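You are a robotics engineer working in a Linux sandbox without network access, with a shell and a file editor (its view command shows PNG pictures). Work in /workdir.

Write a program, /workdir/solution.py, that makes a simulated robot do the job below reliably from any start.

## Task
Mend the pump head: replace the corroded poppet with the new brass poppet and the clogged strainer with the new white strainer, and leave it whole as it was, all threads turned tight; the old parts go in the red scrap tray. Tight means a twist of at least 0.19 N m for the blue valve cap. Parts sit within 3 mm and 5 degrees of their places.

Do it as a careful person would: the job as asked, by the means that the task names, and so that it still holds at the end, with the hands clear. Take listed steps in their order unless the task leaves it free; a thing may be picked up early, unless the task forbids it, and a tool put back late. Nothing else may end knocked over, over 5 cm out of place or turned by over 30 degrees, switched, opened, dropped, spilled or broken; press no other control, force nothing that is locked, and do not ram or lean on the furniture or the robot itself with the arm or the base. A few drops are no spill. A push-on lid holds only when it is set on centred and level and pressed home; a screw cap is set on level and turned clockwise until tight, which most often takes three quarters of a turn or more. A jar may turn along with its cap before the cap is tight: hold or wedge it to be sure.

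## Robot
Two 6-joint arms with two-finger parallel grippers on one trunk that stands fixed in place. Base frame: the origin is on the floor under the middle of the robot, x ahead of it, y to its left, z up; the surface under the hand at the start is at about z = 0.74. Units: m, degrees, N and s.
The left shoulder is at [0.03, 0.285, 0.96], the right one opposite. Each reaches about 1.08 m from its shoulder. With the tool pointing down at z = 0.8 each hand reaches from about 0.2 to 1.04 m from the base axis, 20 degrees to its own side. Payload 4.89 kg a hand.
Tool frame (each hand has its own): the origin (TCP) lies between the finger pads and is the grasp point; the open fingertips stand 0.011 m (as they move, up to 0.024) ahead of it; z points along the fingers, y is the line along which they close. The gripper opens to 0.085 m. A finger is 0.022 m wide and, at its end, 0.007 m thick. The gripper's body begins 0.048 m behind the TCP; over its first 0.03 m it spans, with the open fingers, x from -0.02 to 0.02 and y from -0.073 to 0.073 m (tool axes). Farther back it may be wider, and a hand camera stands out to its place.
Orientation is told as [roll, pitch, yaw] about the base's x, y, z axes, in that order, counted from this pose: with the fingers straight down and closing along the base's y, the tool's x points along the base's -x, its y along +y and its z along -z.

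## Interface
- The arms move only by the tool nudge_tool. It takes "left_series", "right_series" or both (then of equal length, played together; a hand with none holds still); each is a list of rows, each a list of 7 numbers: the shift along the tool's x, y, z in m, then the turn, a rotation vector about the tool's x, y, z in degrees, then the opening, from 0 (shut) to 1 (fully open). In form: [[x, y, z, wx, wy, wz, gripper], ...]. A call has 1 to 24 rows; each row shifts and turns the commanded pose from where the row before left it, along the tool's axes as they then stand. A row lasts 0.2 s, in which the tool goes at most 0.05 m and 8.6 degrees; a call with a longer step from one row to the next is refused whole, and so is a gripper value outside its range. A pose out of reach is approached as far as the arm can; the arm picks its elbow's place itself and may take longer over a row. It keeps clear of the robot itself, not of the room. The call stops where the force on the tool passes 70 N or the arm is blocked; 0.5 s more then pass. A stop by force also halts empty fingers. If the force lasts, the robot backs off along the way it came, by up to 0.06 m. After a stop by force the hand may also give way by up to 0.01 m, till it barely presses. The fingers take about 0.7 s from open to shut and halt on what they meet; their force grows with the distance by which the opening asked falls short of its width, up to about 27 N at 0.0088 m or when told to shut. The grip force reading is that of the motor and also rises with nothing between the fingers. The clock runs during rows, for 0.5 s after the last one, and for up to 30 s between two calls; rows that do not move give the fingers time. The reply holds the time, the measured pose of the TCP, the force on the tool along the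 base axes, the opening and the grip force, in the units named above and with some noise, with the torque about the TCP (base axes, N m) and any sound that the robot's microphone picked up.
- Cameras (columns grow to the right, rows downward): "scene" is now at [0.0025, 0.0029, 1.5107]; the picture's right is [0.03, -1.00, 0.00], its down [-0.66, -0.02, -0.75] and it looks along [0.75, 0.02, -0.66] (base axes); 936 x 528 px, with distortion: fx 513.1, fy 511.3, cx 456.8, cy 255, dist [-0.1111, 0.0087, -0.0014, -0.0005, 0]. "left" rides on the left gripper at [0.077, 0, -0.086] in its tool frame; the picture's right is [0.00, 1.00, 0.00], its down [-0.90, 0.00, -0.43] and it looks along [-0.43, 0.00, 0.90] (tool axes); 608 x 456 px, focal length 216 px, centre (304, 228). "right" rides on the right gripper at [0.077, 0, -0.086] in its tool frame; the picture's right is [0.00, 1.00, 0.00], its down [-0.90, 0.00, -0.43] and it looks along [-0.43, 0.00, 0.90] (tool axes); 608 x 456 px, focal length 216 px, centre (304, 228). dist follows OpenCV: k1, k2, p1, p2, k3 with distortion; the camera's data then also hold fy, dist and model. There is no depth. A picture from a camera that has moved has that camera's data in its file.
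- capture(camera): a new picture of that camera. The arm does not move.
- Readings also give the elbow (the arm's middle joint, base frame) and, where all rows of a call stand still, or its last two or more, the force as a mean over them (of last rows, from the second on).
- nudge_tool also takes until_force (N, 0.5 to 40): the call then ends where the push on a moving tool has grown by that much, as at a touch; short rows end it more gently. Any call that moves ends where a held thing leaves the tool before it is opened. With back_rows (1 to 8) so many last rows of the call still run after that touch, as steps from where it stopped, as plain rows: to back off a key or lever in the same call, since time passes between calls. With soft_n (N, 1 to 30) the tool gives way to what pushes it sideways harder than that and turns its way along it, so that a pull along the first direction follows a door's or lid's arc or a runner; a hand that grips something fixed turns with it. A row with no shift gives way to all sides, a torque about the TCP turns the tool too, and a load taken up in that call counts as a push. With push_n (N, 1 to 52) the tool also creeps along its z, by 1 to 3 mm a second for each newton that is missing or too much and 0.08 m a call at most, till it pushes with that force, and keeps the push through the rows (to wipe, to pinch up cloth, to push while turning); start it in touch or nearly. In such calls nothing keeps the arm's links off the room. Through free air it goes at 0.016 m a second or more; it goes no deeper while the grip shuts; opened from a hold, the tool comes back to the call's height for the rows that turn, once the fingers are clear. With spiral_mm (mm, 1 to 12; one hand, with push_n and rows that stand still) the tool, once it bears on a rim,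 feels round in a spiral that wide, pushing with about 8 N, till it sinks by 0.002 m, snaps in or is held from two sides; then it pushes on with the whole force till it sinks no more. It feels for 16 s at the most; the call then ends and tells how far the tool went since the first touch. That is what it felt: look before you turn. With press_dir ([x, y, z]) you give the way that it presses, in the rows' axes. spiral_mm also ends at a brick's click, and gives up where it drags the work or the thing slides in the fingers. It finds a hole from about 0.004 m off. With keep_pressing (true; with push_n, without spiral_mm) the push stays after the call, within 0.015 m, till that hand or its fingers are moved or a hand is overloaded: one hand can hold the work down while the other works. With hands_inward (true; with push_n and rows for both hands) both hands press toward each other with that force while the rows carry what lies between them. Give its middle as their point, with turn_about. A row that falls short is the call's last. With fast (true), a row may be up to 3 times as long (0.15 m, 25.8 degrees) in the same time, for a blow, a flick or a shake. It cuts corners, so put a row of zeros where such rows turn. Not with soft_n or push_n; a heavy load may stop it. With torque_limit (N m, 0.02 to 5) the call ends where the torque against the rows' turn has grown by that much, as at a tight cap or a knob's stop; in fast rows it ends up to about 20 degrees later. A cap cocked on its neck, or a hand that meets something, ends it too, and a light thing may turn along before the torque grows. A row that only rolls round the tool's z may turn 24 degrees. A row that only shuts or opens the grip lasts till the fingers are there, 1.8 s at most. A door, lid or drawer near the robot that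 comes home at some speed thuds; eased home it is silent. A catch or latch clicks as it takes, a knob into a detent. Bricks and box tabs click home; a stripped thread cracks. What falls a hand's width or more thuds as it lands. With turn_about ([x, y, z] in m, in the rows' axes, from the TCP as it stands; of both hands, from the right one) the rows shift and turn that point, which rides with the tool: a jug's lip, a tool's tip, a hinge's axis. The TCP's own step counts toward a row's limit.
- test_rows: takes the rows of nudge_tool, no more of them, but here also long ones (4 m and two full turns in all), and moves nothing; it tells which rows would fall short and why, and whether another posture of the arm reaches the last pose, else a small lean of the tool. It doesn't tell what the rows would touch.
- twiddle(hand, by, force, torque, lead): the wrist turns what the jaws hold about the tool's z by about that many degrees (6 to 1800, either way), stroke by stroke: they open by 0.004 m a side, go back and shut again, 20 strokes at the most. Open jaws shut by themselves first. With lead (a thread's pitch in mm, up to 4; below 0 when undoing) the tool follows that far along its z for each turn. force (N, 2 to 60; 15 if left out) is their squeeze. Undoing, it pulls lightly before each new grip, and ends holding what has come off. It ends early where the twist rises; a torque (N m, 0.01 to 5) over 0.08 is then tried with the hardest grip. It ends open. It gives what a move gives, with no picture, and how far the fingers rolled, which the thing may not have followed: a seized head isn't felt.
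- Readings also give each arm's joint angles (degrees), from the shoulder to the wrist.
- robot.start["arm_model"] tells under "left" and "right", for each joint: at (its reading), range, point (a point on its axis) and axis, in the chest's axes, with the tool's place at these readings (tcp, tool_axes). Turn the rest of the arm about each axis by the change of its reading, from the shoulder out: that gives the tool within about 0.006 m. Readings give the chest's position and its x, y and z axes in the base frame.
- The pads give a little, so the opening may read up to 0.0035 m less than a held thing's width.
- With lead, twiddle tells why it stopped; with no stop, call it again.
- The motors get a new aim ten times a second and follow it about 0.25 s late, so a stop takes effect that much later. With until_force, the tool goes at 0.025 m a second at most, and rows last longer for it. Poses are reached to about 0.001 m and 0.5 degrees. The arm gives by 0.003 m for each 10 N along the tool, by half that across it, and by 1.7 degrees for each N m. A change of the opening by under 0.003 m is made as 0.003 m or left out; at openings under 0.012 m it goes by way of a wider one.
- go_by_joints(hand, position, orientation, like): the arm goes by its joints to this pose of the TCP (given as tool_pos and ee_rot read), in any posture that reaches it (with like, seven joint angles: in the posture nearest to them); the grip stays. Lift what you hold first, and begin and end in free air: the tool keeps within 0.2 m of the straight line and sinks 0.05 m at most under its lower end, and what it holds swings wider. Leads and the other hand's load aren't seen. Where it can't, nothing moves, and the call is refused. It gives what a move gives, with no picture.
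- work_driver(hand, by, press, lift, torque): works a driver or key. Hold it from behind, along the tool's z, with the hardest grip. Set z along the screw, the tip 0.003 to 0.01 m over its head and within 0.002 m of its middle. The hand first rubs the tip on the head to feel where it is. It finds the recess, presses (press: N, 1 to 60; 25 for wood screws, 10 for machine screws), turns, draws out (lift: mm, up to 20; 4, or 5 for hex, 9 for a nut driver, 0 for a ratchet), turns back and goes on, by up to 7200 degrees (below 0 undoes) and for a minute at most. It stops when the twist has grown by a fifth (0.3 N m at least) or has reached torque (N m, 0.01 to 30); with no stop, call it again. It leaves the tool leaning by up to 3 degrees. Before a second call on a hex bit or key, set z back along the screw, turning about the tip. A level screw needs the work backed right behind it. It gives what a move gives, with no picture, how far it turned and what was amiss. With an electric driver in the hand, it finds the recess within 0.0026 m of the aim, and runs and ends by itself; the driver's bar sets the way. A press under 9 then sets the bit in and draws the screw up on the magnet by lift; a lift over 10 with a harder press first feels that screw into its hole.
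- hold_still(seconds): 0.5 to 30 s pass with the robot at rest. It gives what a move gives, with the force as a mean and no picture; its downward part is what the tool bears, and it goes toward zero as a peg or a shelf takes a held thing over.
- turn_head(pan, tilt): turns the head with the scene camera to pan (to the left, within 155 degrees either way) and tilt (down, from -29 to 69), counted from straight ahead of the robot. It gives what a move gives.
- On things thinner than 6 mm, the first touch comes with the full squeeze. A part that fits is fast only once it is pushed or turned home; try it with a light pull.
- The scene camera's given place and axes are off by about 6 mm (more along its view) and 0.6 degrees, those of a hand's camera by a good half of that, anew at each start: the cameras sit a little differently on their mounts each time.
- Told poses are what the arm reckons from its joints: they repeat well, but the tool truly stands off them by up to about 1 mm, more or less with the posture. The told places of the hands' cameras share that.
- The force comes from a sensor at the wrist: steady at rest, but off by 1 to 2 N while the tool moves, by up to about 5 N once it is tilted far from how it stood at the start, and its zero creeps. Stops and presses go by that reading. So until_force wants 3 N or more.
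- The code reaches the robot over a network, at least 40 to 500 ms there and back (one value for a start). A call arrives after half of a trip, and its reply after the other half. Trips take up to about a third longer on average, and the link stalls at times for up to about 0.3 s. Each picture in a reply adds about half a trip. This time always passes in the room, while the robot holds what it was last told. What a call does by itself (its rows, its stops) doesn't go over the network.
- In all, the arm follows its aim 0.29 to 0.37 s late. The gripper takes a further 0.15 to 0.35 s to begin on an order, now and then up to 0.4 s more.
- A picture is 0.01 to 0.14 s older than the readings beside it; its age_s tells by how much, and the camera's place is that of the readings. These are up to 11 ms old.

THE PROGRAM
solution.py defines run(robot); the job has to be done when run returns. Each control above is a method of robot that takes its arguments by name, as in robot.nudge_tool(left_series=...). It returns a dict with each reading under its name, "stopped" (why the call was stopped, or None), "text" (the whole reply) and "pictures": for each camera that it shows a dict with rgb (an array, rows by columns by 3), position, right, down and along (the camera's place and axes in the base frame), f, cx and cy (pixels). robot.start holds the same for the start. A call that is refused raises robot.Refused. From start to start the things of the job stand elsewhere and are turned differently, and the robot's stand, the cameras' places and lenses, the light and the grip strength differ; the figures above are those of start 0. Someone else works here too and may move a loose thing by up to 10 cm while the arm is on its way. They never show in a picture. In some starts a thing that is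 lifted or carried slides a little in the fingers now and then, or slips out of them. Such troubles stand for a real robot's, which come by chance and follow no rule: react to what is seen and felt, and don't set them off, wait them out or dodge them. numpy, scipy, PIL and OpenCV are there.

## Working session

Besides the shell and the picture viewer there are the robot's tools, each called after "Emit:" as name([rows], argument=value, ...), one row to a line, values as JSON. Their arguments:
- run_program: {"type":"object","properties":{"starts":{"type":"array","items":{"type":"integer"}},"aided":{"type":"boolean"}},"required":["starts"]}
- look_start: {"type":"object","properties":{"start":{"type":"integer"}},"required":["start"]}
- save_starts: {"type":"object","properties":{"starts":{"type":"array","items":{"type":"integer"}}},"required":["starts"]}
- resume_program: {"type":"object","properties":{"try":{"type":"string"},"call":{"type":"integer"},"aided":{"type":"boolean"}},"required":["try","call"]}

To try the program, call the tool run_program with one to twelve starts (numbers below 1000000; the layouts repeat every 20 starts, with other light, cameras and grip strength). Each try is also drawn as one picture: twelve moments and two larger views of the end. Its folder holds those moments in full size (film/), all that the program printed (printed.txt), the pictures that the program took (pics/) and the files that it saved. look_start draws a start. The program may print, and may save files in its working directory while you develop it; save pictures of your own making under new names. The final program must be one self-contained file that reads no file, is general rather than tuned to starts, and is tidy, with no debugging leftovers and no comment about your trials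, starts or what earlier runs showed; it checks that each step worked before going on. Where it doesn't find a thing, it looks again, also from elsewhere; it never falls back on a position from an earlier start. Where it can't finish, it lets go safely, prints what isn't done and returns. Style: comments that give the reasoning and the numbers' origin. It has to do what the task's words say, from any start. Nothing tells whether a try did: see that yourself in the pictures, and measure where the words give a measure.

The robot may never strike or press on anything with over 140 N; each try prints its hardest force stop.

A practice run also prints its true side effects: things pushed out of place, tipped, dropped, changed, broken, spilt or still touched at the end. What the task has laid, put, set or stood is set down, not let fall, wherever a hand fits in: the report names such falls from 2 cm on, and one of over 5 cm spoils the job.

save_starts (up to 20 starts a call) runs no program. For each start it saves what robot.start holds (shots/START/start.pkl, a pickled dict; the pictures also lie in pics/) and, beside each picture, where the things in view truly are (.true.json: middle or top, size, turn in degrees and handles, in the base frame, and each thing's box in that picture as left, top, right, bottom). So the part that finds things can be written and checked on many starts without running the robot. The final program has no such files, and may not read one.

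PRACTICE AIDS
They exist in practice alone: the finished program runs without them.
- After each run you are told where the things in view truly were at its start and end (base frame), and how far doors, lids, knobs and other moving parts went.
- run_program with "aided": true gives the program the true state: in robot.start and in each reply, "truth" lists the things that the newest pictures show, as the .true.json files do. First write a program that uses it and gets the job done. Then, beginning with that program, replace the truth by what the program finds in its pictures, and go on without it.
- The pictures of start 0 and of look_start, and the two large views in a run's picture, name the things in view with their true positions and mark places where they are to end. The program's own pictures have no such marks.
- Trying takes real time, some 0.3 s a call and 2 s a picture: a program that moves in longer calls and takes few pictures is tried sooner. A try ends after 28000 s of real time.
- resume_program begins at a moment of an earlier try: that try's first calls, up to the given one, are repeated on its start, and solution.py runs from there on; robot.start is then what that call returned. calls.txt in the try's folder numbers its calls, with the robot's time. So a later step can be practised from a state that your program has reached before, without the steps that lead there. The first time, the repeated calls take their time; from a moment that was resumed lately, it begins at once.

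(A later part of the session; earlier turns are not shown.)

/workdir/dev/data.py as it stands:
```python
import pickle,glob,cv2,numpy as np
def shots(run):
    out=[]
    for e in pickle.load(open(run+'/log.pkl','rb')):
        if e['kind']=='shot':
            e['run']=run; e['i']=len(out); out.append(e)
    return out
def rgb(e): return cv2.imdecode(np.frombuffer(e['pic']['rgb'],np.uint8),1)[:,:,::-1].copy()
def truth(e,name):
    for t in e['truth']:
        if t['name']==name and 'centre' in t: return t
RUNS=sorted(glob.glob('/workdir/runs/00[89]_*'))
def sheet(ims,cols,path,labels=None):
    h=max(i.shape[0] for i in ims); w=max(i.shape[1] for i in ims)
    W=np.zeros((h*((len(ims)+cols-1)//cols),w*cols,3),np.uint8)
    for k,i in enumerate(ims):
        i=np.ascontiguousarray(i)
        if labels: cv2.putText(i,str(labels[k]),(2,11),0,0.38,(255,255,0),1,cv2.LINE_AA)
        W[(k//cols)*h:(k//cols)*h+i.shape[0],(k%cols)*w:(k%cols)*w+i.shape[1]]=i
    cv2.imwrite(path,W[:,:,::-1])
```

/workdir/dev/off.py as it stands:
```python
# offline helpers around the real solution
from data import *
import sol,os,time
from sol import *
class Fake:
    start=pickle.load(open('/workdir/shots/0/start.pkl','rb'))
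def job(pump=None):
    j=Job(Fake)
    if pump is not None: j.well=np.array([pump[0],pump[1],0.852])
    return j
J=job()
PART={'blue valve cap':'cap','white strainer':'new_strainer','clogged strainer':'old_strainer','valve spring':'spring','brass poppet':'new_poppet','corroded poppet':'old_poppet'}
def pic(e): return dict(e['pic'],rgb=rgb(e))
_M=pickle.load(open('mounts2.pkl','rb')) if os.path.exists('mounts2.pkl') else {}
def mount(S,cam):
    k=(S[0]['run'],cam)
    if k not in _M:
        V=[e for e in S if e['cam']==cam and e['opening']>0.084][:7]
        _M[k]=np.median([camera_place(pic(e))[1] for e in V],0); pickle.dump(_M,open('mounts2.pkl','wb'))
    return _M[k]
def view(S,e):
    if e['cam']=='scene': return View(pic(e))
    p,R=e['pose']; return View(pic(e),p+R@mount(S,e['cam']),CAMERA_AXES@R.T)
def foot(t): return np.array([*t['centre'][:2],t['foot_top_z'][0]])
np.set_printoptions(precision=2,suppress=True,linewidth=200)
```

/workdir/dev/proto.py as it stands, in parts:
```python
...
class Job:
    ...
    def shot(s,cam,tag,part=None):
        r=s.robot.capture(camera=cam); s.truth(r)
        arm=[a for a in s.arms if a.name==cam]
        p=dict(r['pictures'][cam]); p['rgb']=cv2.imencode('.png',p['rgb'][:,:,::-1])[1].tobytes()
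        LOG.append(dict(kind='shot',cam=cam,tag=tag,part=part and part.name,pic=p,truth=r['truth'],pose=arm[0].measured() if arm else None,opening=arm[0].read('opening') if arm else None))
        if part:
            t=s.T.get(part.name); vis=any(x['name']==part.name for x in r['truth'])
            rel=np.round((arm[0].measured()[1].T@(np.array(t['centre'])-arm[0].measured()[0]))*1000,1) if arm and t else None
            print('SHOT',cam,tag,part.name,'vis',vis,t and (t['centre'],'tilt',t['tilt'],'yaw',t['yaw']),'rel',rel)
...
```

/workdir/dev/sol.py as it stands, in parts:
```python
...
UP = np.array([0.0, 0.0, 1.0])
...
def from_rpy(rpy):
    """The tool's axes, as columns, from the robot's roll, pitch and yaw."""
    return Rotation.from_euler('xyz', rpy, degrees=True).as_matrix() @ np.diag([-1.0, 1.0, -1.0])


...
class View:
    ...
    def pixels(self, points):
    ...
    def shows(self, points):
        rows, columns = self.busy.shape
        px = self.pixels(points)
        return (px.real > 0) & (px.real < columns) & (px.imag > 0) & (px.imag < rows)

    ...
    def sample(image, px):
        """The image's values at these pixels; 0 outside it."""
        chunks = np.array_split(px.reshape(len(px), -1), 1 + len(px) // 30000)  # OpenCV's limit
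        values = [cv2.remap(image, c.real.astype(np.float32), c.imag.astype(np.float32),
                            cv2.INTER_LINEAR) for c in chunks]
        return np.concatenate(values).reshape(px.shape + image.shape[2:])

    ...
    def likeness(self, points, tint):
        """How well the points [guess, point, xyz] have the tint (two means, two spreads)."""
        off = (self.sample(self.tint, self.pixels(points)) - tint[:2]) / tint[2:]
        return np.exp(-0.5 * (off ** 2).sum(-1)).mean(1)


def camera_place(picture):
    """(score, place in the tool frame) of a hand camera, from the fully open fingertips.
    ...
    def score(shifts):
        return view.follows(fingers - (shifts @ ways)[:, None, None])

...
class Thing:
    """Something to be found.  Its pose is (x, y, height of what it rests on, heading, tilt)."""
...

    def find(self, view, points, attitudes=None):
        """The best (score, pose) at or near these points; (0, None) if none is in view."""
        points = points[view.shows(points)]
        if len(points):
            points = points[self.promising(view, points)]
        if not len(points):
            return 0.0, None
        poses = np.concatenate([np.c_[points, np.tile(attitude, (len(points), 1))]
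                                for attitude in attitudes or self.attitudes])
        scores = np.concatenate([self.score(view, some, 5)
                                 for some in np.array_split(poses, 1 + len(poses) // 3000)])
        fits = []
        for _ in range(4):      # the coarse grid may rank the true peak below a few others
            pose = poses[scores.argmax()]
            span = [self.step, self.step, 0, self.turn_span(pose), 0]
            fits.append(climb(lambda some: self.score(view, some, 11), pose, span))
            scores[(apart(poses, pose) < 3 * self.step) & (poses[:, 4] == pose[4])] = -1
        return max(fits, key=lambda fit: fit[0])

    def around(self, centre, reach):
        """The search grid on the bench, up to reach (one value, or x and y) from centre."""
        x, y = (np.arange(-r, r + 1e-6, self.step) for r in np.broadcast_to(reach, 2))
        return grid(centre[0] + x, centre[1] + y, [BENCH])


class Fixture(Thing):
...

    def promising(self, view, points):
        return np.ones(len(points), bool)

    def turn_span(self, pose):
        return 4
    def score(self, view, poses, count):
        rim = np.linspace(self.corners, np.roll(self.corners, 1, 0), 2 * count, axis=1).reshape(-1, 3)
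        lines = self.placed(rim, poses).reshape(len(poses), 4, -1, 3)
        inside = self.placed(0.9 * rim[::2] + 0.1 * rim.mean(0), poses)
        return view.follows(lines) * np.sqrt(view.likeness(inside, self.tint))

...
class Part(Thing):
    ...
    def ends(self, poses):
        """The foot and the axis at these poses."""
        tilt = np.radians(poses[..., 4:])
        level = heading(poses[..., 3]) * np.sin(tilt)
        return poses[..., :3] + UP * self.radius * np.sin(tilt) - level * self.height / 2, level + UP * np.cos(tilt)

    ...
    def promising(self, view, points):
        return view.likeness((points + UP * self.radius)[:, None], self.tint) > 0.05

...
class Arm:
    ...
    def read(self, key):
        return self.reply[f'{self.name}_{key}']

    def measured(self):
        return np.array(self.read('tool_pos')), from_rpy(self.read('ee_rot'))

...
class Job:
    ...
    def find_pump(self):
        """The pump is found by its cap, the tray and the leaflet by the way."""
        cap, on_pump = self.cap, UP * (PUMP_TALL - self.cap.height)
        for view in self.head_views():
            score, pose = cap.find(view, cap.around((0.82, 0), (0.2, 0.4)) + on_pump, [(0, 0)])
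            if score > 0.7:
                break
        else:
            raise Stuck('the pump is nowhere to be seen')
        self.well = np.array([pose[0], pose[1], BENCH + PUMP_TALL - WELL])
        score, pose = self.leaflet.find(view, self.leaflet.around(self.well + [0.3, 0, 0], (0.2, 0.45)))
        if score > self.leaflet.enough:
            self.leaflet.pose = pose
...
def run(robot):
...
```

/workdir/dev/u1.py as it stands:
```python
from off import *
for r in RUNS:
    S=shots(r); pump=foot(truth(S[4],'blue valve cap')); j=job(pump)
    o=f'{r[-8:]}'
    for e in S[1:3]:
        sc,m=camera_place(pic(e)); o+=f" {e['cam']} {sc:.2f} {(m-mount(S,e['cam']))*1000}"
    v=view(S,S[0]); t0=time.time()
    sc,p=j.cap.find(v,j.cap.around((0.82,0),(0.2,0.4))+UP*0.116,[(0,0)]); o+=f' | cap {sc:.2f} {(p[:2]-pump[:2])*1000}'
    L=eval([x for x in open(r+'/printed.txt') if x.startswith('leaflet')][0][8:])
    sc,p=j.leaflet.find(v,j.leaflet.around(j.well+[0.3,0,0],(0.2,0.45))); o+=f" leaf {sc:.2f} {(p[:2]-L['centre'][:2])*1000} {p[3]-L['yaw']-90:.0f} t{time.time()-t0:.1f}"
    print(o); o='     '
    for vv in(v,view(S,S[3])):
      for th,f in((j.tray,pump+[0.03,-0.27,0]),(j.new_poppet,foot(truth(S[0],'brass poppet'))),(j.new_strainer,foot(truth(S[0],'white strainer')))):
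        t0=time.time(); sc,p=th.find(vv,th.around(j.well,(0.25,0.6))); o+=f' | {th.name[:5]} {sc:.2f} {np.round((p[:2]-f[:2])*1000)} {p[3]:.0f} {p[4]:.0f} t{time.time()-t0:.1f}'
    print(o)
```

View /workdir/start0/pics/000_scene.png

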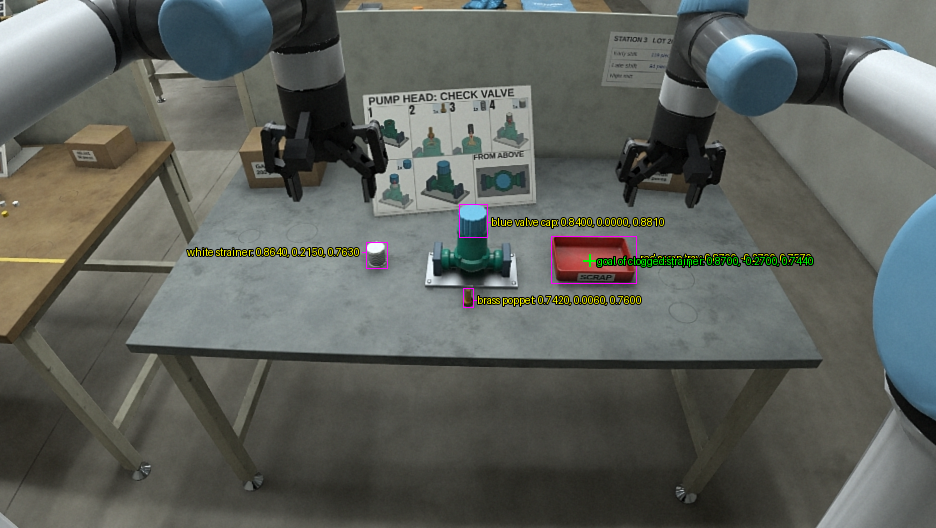

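```bash
cd /workdir/dev; cat > u2.py <<'E'
from off import *
import cProfile,pstats
S=shots(RUNS[0]); pump=foot(truth(S[4],'blue valve cap')); j=job(pump)
t0=time.time(); v=view(S,S[0]); print('view',time.time()-t0,flush=True)
t0=time.time(); print(camera_place(pic(S[1])),time.time()-t0,flush=True)
t0=time.time(); sc,p=j.cap.find(v,j.cap.around((0.82,0),(0.2,0.4))+UP*0.116,[(0,0)]); print('cap',sc,p,time.time()-t0,flush=True)
for th in (j.new_poppet,j.new_strainer,j.spring,j.old_strainer,j.old_poppet):
    P=th.around(j.well,(0.25,0.6)); print(th.name,len(P),th.promising(v,P).sum(),flush=True)
    t0=time.time(); sc,p=th.find(v,P,[(0,0)]); print('  ',sc,p,time.time()-t0,flush=True)
P=j.new_strainer.around(j.well,(0.25,0.6)); poses=np.c_[P[:3000],np.zeros((3000,2))]
cProfile.run('for i in range(10): j.new_strainer.score(v,poses,5)','/tmp/p'); pstats.Stats('/tmp/p').sort_stats('tottime').print_stats(10)
E
timeout 300 python u2.py
```

```text
view 0.22336506843566895
(np.float64(1.6147299425653348), array([ 0.08, -0.  , -0.08])) 0.1453227996826172
cap 0.8833237419685875 [0.85 0.09 0.86 0.   0.  ] 0.4120330810546875
brass poppet 37926 34166
   0.4750567816540211 [0.88 0.25 0.74 0.   0.  ] 1.3384945392608643
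white strainer 37926 34765
   1.092650355495978 [0.78 0.25 0.74 0.   0.  ] 0.8077001571655273
spring 37926 18916
   0.48886459630883244 [0.87 0.   0.74 0.   0.  ] 0.7733025550842285
clogged strainer 37926 10988
   0.2812848927531142 [0.78 0.25 0.74 0.   0.  ] 0.4157228469848633
corroded poppet 37926 33175
   0.12115388414187653 [ 0.71 -0.41  0.74  0.    0.  ] 1.3645236492156982
Sun Dec 27 09:23:12 2026    /tmp/p

         3003 function calls in 0.519 seconds

   Ordered by: internal time
   List reduced from 79 to 10 due to restriction <10>

   ncalls  tottime  percall  cumtime  percall filename:lineno(function)
       20    0.184    0.009    0.184    0.009 /workdir/dev/sol.py:155(pixels)
       90    0.146    0.002    0.146    0.002 /workdir/dev/sol.py:320(points)
       20    0.062    0.003    0.062    0.003 {remap}
       10    0.038    0.004    0.219    0.022 /workdir/dev/sol.py:181(follows)
       10    0.015    0.001    0.519    0.052 /workdir/dev/sol.py:333(score)
       70    0.015    0.000    0.015    0.000 {method 'reduce' of 'numpy.ufunc' objects}
       10    0.009    0.001    0.108    0.011 /workdir/dev/sol.py:190(likeness)
       10    0.005    0.001    0.007    0.001 /workdir/dev/sol.py:305(ends)
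```

```bash
cd /workdir/dev; python - <<'E'
import re
s=open('sol.py').read()
old=s[s.index("    def find(self, view, points, attitudes=None):"):s.index("        scores = np.concatenate([self.score(view, some, 5)")]
new='''    def find(self, view, points, standing=False):
        """The best (score, pose) at or near these points; (0, None) if none is in view."""
        points = points[view.shows(points)]
        if not len(points):
            return 0.0, None
        # Only the likeliest sixth of the points is worth trying in every attitude.
        likely = points[np.argsort(-self.promise(view, points))[:1 + len(points) // 6]]
        poses = np.concatenate([np.c_[some, np.tile(attitude, (len(some), 1))]
                                for attitude in self.attitudes[:1 if standing else None]
                                for some in [likely if any(attitude) else points]])
'''
s=s.replace(old,new)
s=s.replace('''    def promising(self, view, points):
        return np.ones(len(points), bool)
''','''    def promise(self, view, points):
        middle = self.corners.mean(0)
        return view.likeness(points[:, None] + (self.corners + middle) / 2, self.tint)
''')
s=s.replace('''    def promising(self, view, points):
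        return view.likeness((points + UP * self.radius)[:, None], self.tint) > 0.05
''','''    def promise(self, view, points):
        middle = points + UP * self.radius
        return view.likeness(middle[:, None], self.tint) * (0.2 + view.sample(view.busy, view.pixels(middle)))
''')
s=s.replace('''    def promising(self, view, points):
        return view.sample(view.busy, view.pixels(points + UP * self.radius)) > 0.2

''','')
s=s.replace("+ on_pump, [(0, 0)])","+ on_pump, standing=True)")
open('sol.py','w').write(s)
E
sed -i 's/,\[(0,0)\])/,True)/' u1.py; sed -i 's/print(o)/print(o,flush=True)/g' u1.py; timeout 550 python u1.py
```

```text
8_start1 left 1.61 [0.   0.01 0.  ] right 1.45 [0. 0. 0.] | cap 0.88 [12.28 -5.01] leaf 0.87 [ 74.61 -12.49] 2 t1.1
      | scrap 1.03 [15. -5.] 0 0 t0.7 | brass 0.47 [12. -5.] 0 0 t6.0 | white 1.09 [ 9. -6.] 0 0 t3.3 | scrap 0.99 [-3.  4.] -0 0 t0.6 | brass 0.67 [1. 1.] 0 0 t4.2 | white 1.20 [1. 0.] 0 0 t2.5
8_start6 left 1.62 [0. 0. 0.] right 1.50 [ 0.   -0.02  0.11] | cap 0.92 [-1.96 -2.28] leaf 0.91 [53.2 11.7] -0 t1.0
      | scrap 1.06 [0. 3.] -1 0 t0.8 | brass 0.55 [-1. -3.] 0 0 t6.5 | white 0.98 [ 0. -3.] 0 0 t3.7 | scrap 0.96 [0. 7.] 1 0 t0.6 | brass 0.68 [-0.  2.] 0 0 t5.2 | white 0.91 [1. 3.] 0 0 t2.8
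8_start9 left 1.65 [0. 0. 0.] right 1.67 [ 0.   -0.02  0.03] | cap 0.83 [-7.56 -0.09] leaf 1.02 [46.92  9.29] -1 t1.2
      | scrap 1.11 [-8.  1.] -0 0 t0.8 | brass 0.50 [-5.  0.] 0 0 t6.6 | white 1.07 [-7. -1.] 0 0 t3.6 | scrap 1.07 [1. 2.] -0 0 t0.6 | brass 0.77 [0. 1.] 0 0 t5.0 | white 0.66 [   6. -376.] 0 0 t2.6
_start10 left 1.56 [0. 0. 0.] right 1.61 [-0.01 -0.02  0.03] | cap 0.83 [1.16 0.48] leaf 1.06 [59.41 12.15] -0 t1.1
      | scrap 1.07 [6. 1.] -0 0 t0.8 | brass 0.57 [ 1. -0.] 0 0 t5.6 | white 1.00 [ 4. -1.] 0 0 t3.8 | scrap 1.04 [-4.  4.] 0 0 t0.5 | brass 0.73 [-1.  0.] 0 0 t4.4 | white 1.43 [-2.  2.] 0 0 t2.4
_start12 left 1.61 [0. 0. 0.] right 1.57 [-0.04 -0.02  0.09] | cap 0.91 [-4.55  9.84] leaf 1.10 [48.88  8.04] -1 t1.1
      | scrap 1.04 [-2. 17.] -0 0 t0.7 | brass 0.61 [2. 7.] 0 0 t5.5 | white 1.02 [-2.  6.] 0 0 t2.9 | scrap 0.98 [-3.  5.] -0 0 t0.5 | brass 0.79 [0. 1.] 0 0 t3.9 | white 1.01 [-1. -1.] 0 0 t2.4
9_start2 left 1.59 [ 0.07 -0.01  0.11] right 1.59 [0. 0. 0.] | cap 0.92 [-6.21 -4.76] leaf 1.08 [44.49  0.39] 1 t1.2
      | scrap 1.23 [-6. -1.] 0 0 t0.9 | brass 0.62 [-3. -4.] 0 0 t6.8 | white 1.09 [-5. -4.] 0 0 t3.7 | scrap 1.06 [-0.  4.] 0 0 t0.6 | brass 1.01 [1. 1.] 0 0 t5.2 | white 1.38 [1. 1.] 0 0 t2.8
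9_start3 left 1.62 [0.04 0.   0.11] right 1.57 [0. 0. 0.] | cap 0.89 [-23.43  -2.55] leaf 1.17 [16.32  3.68] 2 t1.2
      | scrap 1.13 [-20.   4.] 1 0 t0.8 | brass 0.69 [-19.  -3.] 0 0 t6.3 | white 1.21 [-26.  -9.] 0 0 t2.9 | scrap 1.01 [-1.  3.] 0 0 t0.5 | brass 0.93 [0. 0.] 0 0 t3.9 | white 1.25 [-2. -1.] 0 0 t2.0
9_start4 left 1.57 [0. 0. 0.] right 1.55 [ 0.   -0.03  0.  ] | cap 0.94 [10.18  4.55] leaf 0.95 [ 69.63 -12.35] -1 t0.9
      | scrap 1.10 [10. 10.] -0 0 t0.7 | brass 0.53 [11.  6.] 0 0 t4.7 | white 1.00 [10.  5.] 0 0 t2.5 | scrap 0.98 [-3.  2.] 0 0 t0.4 | brass 0.71 [ 1. -1.] 0 0 t3.5 | white 0.73 [  73. -382.] -124 90 t2.0
9_start5 left 1.49 [-0.14  0.08  0.42] right 1.53 [0. 0. 0.] | cap 0.85 [11.  -1.1] leaf 1.05 [20.23  2.09] -1 t0.9
      | scrap 1.08 [ 6. -3.] -1 0 t0.6 | brass 0.45 [11.  3.] 0 0 t4.9 | white 1.09 [6. 0.] 0 0 t2.6 | scrap 0.95 [ 1. -2.] 0 0 t0.4 | brass 0.63 [ 1. -3.] 0 0 t3.6 | white 1.25 [ 2. -3.] 0 0 t1.9
9_start7 left 1.62 [0. 0. 0.] right 1.54 [ 0.   -0.07  0.1 ] | cap 0.95 [-4.89 -7.33] leaf 1.13 [48.6   2.66] -2 t1.0
      | scrap 1.09 [-9. -1.] -1 0 t0.6 | brass 0.62 [-3. -5.] 0 0 t4.7 | white 1.09 [-3. -6.] 0 0 t2.5 | scrap 0.99 [1. 1.] 0 0 t0.4 | brass 0.90 [ 1. -1.] 0 0 t3.3 | white 1.22 [ 0. -1.] 0 0 t1.8
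9_start8 left 1.64 [0. 0. 0.] right 1.55 [0.04 0.   0.  ] | cap 0.94 [14.36  8.62] leaf 1.05 [23.66 13.19] 0 t0.9
      | scrap 1.12 [14. 14.] -0 0 t0.7 | brass 0.42 [16. 12.] 0 0 t4.8 | white 1.14 [13. 11.] 0 0 t2.8 | scrap 1.04 [-2.  5.] 0 0 t0.5 | brass 0.71 [-0.  1.] 0 0 t3.8 | white 1.17 [-1.  0.] 0 0 t2.0
```

```bash
cd /workdir/dev; cat > tail.py <<'E'


# ================= development logging (not part of the program) =================
import pickle as _pk, sys as _sys, time as _time, traceback as _tb
np.set_printoptions(precision=4, suppress=True, linewidth=250)
_LOG = []; _TXT = None; _ST = dict(n=0, truth={}, job=None)
def _say(*a):
    print(*a, file=_TXT, flush=True)
def _where():
    f = _sys._getframe(2); names = []
    while f:
        n = f.f_code.co_name
        if not n.startswith(('_', '<')) and n not in ('send', 'play', 'run', 'call', 'main'): names.append(n)
        f = f.f_back
    return '<'.join(names[:5])
class _Proxy:
    def __init__(s, robot): s._r = robot; s.start = robot.start; s.Refused = robot.Refused
    def __getattr__(s, name):
        fn = getattr(s._r, name)
        def call(**kw):
            w = _where()
            r = fn(**kw); _ST['n'] += 1
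            for t in r.get('truth') or []:
                if 'centre' in t: _ST['truth'][t['name']] = t
            if name == 'capture':
                cam = kw['camera']; p = dict(r['pictures'][cam]); p['rgb'] = cv2.imencode('.png', p['rgb'][:, :, ::-1])[1].tobytes()
                pose = None if cam == 'scene' else (np.array(r[cam + '_tool_pos']), from_rpy(r[cam + '_ee_rot']))
                arm = [a for a in _ST['job'].arms if a.name == cam]
                _LOG.append(dict(kind='shot', n=_ST['n'], cam=cam, tag=w, pic=p, truth=r.get('truth'), pose=pose, opening=r.get(cam + '_opening'), mount=arm[0].camera if arm else None))
                _say(f"{_ST['n']} {r['t']:.1f} SHOT#{sum(e['kind']=='shot' for e in _LOG)-1} {cam} [{w}]")
            else:
                h = 'left' if 'left_series' in kw else 'right'
                ex = [l[:130] for l in r['text'].split('\n') if not l.startswith(('left_', 'right_', 'chest', 'head', 't:')) and 'joints allow' not in l]
                opt = {k: v for k, v in kw.items() if not k.endswith('series')}
                rows = len(kw.get(h + '_series', []))
                _LOG.append(dict(kind='move', n=_ST['n'], hand=h, kw=kw, tag=w, reply={k: v for k, v in r.items() if k not in ('pictures', 'truth')}))
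                _say(f"{_ST['n']} {r['t']:.1f} {h[0] if rows else name} x{rows} {r[h+'_tool_pos']} {r[h+'_ee_rot']} F{r[h+'_contact_force']} Tz {r[h+'_torque'][2]} op {r[h+'_opening']} {opt or ''} [{w}] {ex or ''}")
            return r
        return call
_NAMES = {'valve cap': 'blue valve cap', 'spring': 'valve spring'}
_find = Thing.find
def _logged_find(self, view, *a, **k):
    t0 = _time.process_time(); out = _find(self, view, *a, **k)
    t = _ST['truth'].get(_NAMES.get(self.name, self.name)); err = ''
    if t and out[1] is not None and isinstance(self, Part):
        foot, axis = self.ends(out[1]); err = f"err {np.round(((foot + axis * self.height / 2)[:2] - t['centre'][:2]) * 1000, 1)} tilt {t['tilt']}"
    _say(f"     find {self.name} {out[0]:.2f} {out[1]} {err} cpu {_time.process_time()-t0:.1f}")
    return out
Thing.find = _logged_find
_init = Job.__init__
def _logged_init(self, robot): _init(self, robot); _ST['job'] = self
Job.__init__ = _logged_init
_run = run
def run(robot):
    global _TXT, print
    _TXT = open('log.txt', 'w'); real = print
    def print(*a, **k):
        if k.get('file'): return real(*a, **k)
        real(*a, file=_TXT, flush=True)
        if not str(a[0]).startswith('Done'): real(*a)
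    try:
        (_experiment if '_experiment' in globals() else _run)(_Proxy(robot))
    except Exception:
        print(_tb.format_exc()[-1500:])
    finally:
        _pk.dump(_LOG, open('log.pkl', 'wb'))
        print('calls', _ST['n'], 'cpu', round(_time.process_time()))
E
cat > mk.sh <<'E'
#!/bin/sh
cd /workdir/dev; cat sol.py tail.py $1 > ../solution.py; python -m py_compile ../solution.py && echo ok
E
chmod +x mk.sh; ./mk.sh
```

```text
ok
```

Emit:
run_program(starts=[0,1,4,11], aided=true)

```text
start 0: the program ran to its end; ended at 4 s after 3 calls; force stops 0; side effects: none; picture: runs/013_start0/film.png
truly, at the start (base frame, m): brass poppet middle [0.742, 0.006, 0.76], turned -29.0 degrees; white strainer middle [0.864, 0.215, 0.763], turned -144.0 degrees; blue valve cap middle [0.84, 0.0, 0.881], turned -90.0 degrees; red scrap tray top [0.87, -0.27, 0.744], turned -90.0 degrees; red scrap tray middle [0.87, -0.27, 0.757], turned -90.0 degrees
truly, at the end (base frame, m): brass poppet middle [0.742, 0.006, 0.76], turned -29.0 degrees; white strainer middle [0.864, 0.215, 0.763], turned -144.0 degrees; blue valve cap middle [0.84, 0.0, 0.881], turned -90.0 degrees; red scrap tray top [0.87, -0.27, 0.744], turned -90.0 degrees
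Traceback (most recent call last):
  File "solution.py", line 1170, in run
    (_experiment if '_experiment' in globals() else _run)(_Proxy(robot))
    ~~~~~~~~~~~~~~~~~~~~~~~~~~~~~~~~~~~~~~~~~~~~~~~~~~~~~^^^^^^^^^^^^^^^
  File "solution.py", line 1101, in run
    steps[0][1]()
    ~~~~~~~~~~~^^
  File "solution.py", line 1055, in survey
    self.find_cameras()
    ~~~~~~~~~~~~~~~~~^^
  File "solution.py", line 674, in find_cameras
    fits.append(camera_place(arm.picture()))
                             ~~~~~~~~~~~^^
  File "solution.py", line 400, in picture
    return self.robot.capture(camera=self.name)['pictures'][self.name]
           ~~~~~~~~~~~~~~~~~~^^^^^^^^^^^^^^^^^^
  File "solution.py", line 1135, in call
    pose = None if cam == 'scene' else (np.array(r[cam + '_tool_pos']), from_rpy(r[cam + '_ee_rot']))
                                                 ~^^^^^^^^^^^^^^^^^^^
KeyError: 'right_tool_pos'

calls 3 cpu 1

start 1: the program ran to its end; ended at 4 s after 3 calls; force stops 0; side effects: none; picture: runs/013_start1/film.png
truly, at the start (base frame, m): brass poppet middle [0.873, 0.259, 0.76], turned 50.0 degrees; white strainer middle [0.766, 0.254, 0.763], turned -147.0 degrees; blue valve cap middle [0.84, 0.1, 0.881], turned -90.0 degrees; red scrap tray top [0.87, -0.17, 0.744], turned -90.0 degrees
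truly, at the end (base frame, m): brass poppet middle [0.873, 0.259, 0.76], turned 50.0 degrees; white strainer middle [0.766, 0.254, 0.763], turned -147.0 degrees; blue valve cap middle [0.84, 0.1, 0.881], turned -90.0 degrees; red scrap tray top [0.87, -0.17, 0.744], turned -90.0 degrees
Traceback (most recent call last):
  File "solution.py", line 1170, in run
    (_experiment if '_experiment' in globals() else _run)(_Proxy(robot))
    ~~~~~~~~~~~~~~~~~~~~~~~~~~~~~~~~~~~~~~~~~~~~~~~~~~~~~^^^^^^^^^^^^^^^
  File "solution.py", line 1101, in run
    steps[0][1]()
    ~~~~~~~~~~~^^
  File "solution.py", line 1055, in survey
    self.find_cameras()
    ~~~~~~~~~~~~~~~~~^^
  File "solution.py", line 674, in find_cameras
    fits.append(camera_place(arm.picture()))
                             ~~~~~~~~~~~^^
  File "solution.py", line 400, in picture
    return self.robot.capture(camera=self.name)['pictures'][self.name]
           ~~~~~~~~~~~~~~~~~~^^^^^^^^^^^^^^^^^^
  File "solution.py", line 1135, in call
    pose = None if cam == 'scene' else (np.array(r[cam + '_tool_pos']), from_rpy(r[cam + '_ee_rot']))
                                                 ~^^^^^^^^^^^^^^^^^^^
KeyError: 'right_tool_pos'

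calls 3 cpu 1

start 4: the program ran to its end; ended at 4 s after 3 calls; force stops 0; side effects: none; picture: runs/013_start4/film.png
truly, at the start (base frame, m): brass poppet middle [0.849, 0.082, 0.76], turned -12.0 degrees; white strainer middle [0.928, 0.082, 0.763], turned -63.0 degrees; blue valve cap middle [0.84, -0.05, 0.881], turned -90.0 degrees; red scrap tray top [0.87, -0.32, 0.744], turned -90.0 degrees; red scrap tray middle [0.87, -0.32, 0.757], turned -90.0 degrees
truly, at the end (base frame, m): brass poppet middle [0.849, 0.082, 0.76], turned -12.0 degrees; white strainer middle [0.928, 0.082, 0.763], turned -63.0 degrees; blue valve cap middle [0.84, -0.05, 0.881], turned -90.0 degrees; red scrap tray top [0.87, -0.32, 0.744], turned -90.0 degrees
Traceback (most recent call last):
  File "solution.py", line 1170, in run
    (_experiment if '_experiment' in globals() else _run)(_Proxy(robot))
    ~~~~~~~~~~~~~~~~~~~~~~~~~~~~~~~~~~~~~~~~~~~~~~~~~~~~~^^^^^^^^^^^^^^^
  File "solution.py", line 1101, in run
    steps[0][1]()
    ~~~~~~~~~~~^^
  File "solution.py", line 1055, in survey
    self.find_cameras()
    ~~~~~~~~~~~~~~~~~^^
  File "solution.py", line 674, in find_cameras
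    fits.append(camera_place(arm.picture()))
                             ~~~~~~~~~~~^^
  File "solution.py", line 400, in picture
    return self.robot.capture(camera=self.name)['pictures'][self.name]
           ~~~~~~~~~~~~~~~~~~^^^^^^^^^^^^^^^^^^
  File "solution.py", line 1135, in call
    pose = None if cam == 'scene' else (np.array(r[cam + '_tool_pos']), from_rpy(r[cam + '_ee_rot']))
                                                 ~^^^^^^^^^^^^^^^^^^^
KeyError: 'right_tool_pos'

calls 3 cpu 1

start 11: the program ran to its end; ended at 5 s after 3 calls; force stops 0; side effects: none; picture: runs/013_start11/film.png
truly, at the start (base frame, m): brass poppet middle [0.81, 0.152, 0.76], turned -95.0 degrees; white strainer middle [0.742, 0.226, 0.763], turned 176.0 degrees; blue valve cap middle [0.84, 0.0, 0.881], turned -90.0 degrees; red scrap tray top [0.87, -0.27, 0.744], turned -90.0 degrees
truly, at the end (base frame, m): brass poppet middle [0.81, 0.152, 0.76], turned -95.0 degrees; white strainer middle [0.742, 0.226, 0.763], turned 176.0 degrees; blue valve cap middle [0.84, 0.0, 0.881], turned -90.0 degrees; red scrap tray top [0.87, -0.27, 0.744], turned -90.0 degrees
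Traceback (most recent call last):
  File "solution.py", line 1170, in run
    (_experiment if '_experiment' in globals() else _run)(_Proxy(robot))
    ~~~~~~~~~~~~~~~~~~~~~~~~~~~~~~~~~~~~~~~~~~~~~~~~~~~~~^^^^^^^^^^^^^^^
  File "solution.py", line 1101, in run
    steps[0][1]()
    ~~~~~~~~~~~^^
  File "solution.py", line 1055, in survey
    self.find_cameras()
    ~~~~~~~~~~~~~~~~~^^
  File "solution.py", line 674, in find_cameras
    fits.append(camera_place(arm.picture()))
                             ~~~~~~~~~~~^^
  File "solution.py", line 400, in picture
    return self.robot.capture(camera=self.name)['pictures'][self.name]
           ~~~~~~~~~~~~~~~~~~^^^^^^^^^^^^^^^^^^
  File "solution.py", line 1135, in call
    pose = None if cam == 'scene' else (np.array(r[cam + '_tool_pos']), from_rpy(r[cam + '_ee_rot']))
                                                 ~^^^^^^^^^^^^^^^^^^^
KeyError: 'right_tool_pos'

calls 3 cpu 1
```

```bash
cd /workdir/dev; python - <<'E'
s=open('tail.py').read()
s=s.replace("""                pose = None if cam == 'scene' else (np.array(r[cam + '_tool_pos']), from_rpy(r[cam + '_ee_rot']))
                arm = [a for a in _ST['job'].arms if a.name == cam]
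""","""                arm = [a for a in _ST['job'].arms if a.name == cam]
                pose = arm[0].measured() if arm else None
""").replace("opening=r.get(cam + '_opening')","opening=arm[0].read('opening') if arm else None").replace("{r['t']:.1f} SHOT","{r.get('t', 0):.1f} SHOT")
s=s.replace("_tb.format_exc()[-1500:]","_tb.format_exc()[-700:]")
open('tail.py','w').write(s)
E
./mk.sh
```

```text
ok
```

Emit:
run_program(starts=[0,1,4,11], aided=true)

```text
start 0: the program ran to its end; ended at 391 s after 150 calls; force stops 0; side effects: none; picture: runs/014_start0/film.png
truly, at the start (base frame, m): brass poppet middle [0.742, 0.006, 0.76], turned -29.0 degrees; white strainer middle [0.864, 0.215, 0.763], turned -144.0 degrees; blue valve cap middle [0.84, 0.0, 0.881], turned -90.0 degrees; red scrap tray top [0.87, -0.27, 0.744], turned -90.0 degrees; red scrap tray middle [0.87, -0.27, 0.757], turned -90.0 degrees
truly, at the end (base frame, m): brass poppet middle [0.742, 0.006, 0.76], turned -29.0 degrees; valve spring middle [0.71, 0.08, 0.756], turned -90.0 degrees; white strainer middle [0.864, 0.215, 0.763], turned -144.0 degrees; blue valve cap middle [0.689, -0.081, 0.764], turned -10.0 degrees; corroded poppet middle [0.868, -0.316, 0.764], turned -180.0 degrees; clogged strainer middle [0.869, -0.256, 0.767], turned -89.0 degrees; red scrap tray top [0.87, -0.27, 0.744], turned -90.0 degrees; red scrap tray middle [0.87, -0.27, 0.757], turned -90.0 degrees; spring carton middle [1.24, -0.52, 0.785], turned -97.0 degrees
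Stopped: no hand can get at the brass poppet.  Not done: fit the brass poppet; refit the spring; fit the white strainer; screw the cap tight; see that the old parts are in the tray.
The hands could not be drawn back: 1.1211764705882352 is not a number from 0 to 1.
calls 149 cpu 66

start 1: the program ran to its end; ended at 657 s after 300 calls; force stops 0; side effects: none; picture: runs/014_start1/film.png
truly, at the start (base frame, m): brass poppet middle [0.873, 0.259, 0.76], turned 50.0 degrees; white strainer middle [0.766, 0.254, 0.763], turned -147.0 degrees; blue valve cap middle [0.84, 0.1, 0.881], turned -90.0 degrees; red scrap tray top [0.87, -0.17, 0.744], turned -90.0 degrees
truly, at the end (base frame, m): blue valve cap middle [0.84, 0.1, 0.881], turned -4.0 degrees; corroded poppet middle [0.87, -0.126, 0.764], turned -180.0 degrees; clogged strainer middle [0.869, -0.188, 0.767], turned -90.0 degrees; red scrap tray top [0.87, -0.17, 0.744], turned -90.0 degrees; red scrap tray middle [0.87, -0.17, 0.757], turned -90.0 degrees; leaflet middle [1.139, 0.149, 0.873], turned -104.0 degrees
The hands could not be drawn back: 1.1188235294117646 is not a number from 0 to 1.
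calls 299 cpu 52

start 4: the program ran to its end; ended at 511 s after 229 calls; force stops 0; side effects: none; picture: runs/014_start4/film.png
truly, at the start (base frame, m): brass poppet middle [0.849, 0.082, 0.76], turned -12.0 degrees; white strainer middle [0.928, 0.082, 0.763], turned -63.0 degrees; blue valve cap middle [0.84, -0.05, 0.881], turned -90.0 degrees; red scrap tray top [0.87, -0.32, 0.744], turned -90.0 degrees; red scrap tray middle [0.87, -0.32, 0.757], turned -90.0 degrees
truly, at the end (base frame, m): brass poppet middle [0.84, -0.05, 0.872], turned 74.0 degrees; valve spring middle [0.84, -0.05, 0.878], turned -90.0 degrees; white strainer middle [0.928, 0.082, 0.763], turned -63.0 degrees; blue valve cap middle [0.691, -0.05, 0.764], turned -9.0 degrees; corroded poppet middle [0.869, -0.277, 0.764], turned 6.0 degrees; clogged strainer middle [0.869, -0.338, 0.767], turned -90.0 degrees; red scrap tray top [0.87, -0.32, 0.744], turned -90.0 degrees; leaflet middle [1.152, -0.147, 0.873], turned -104.0 degrees
Stopped: no hand can get at the white strainer.  Not done: fit the white strainer; screw the cap tight; see that the old parts are in the tray.
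The hands could not be drawn back: 1.1188235294117646 is not a number from 0 to 1.
calls 228 cpu 65

start 11: the program ran to its end; ended at 492 s after 184 calls; force stops 0; side effects: none; picture: runs/014_start11/film.png
truly, at the start (base frame, m): brass poppet middle [0.81, 0.152, 0.76], turned -95.0 degrees; white strainer middle [0.742, 0.226, 0.763], turned 176.0 degrees; blue valve cap middle [0.84, 0.0, 0.881], turned -90.0 degrees; red scrap tray top [0.87, -0.27, 0.744], turned -90.0 degrees
truly, at the end (base frame, m): brass poppet middle [0.709, 0.1, 0.76], turned -50.0 degrees; valve spring middle [0.711, -0.1, 0.756], turned -90.0 degrees; white strainer middle [0.742, 0.226, 0.763], turned 176.0 degrees; blue valve cap middle [0.69, 0.0, 0.764], turned -11.0 degrees; corroded poppet middle [0.87, -0.226, 0.764], turned -180.0 degrees; clogged strainer middle [0.869, -0.286, 0.767], turned -90.0 degrees; red scrap tray top [0.87, -0.27, 0.744], turned -90.0 degrees; red scrap tray middle [0.87, -0.27, 0.757], turned -90.0 degrees; spring carton middle [1.24, -0.52, 0.785], turned -97.0 degrees
Stopped: no hand can get at the brass poppet.  Not done: fit the brass poppet; refit the spring; fit the white strainer; screw the cap tight; see that the old parts are in the tray.
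The hands could not be drawn back: 1.1152941176470588 is not a number from 0 to 1.
calls 183 cpu 91
```

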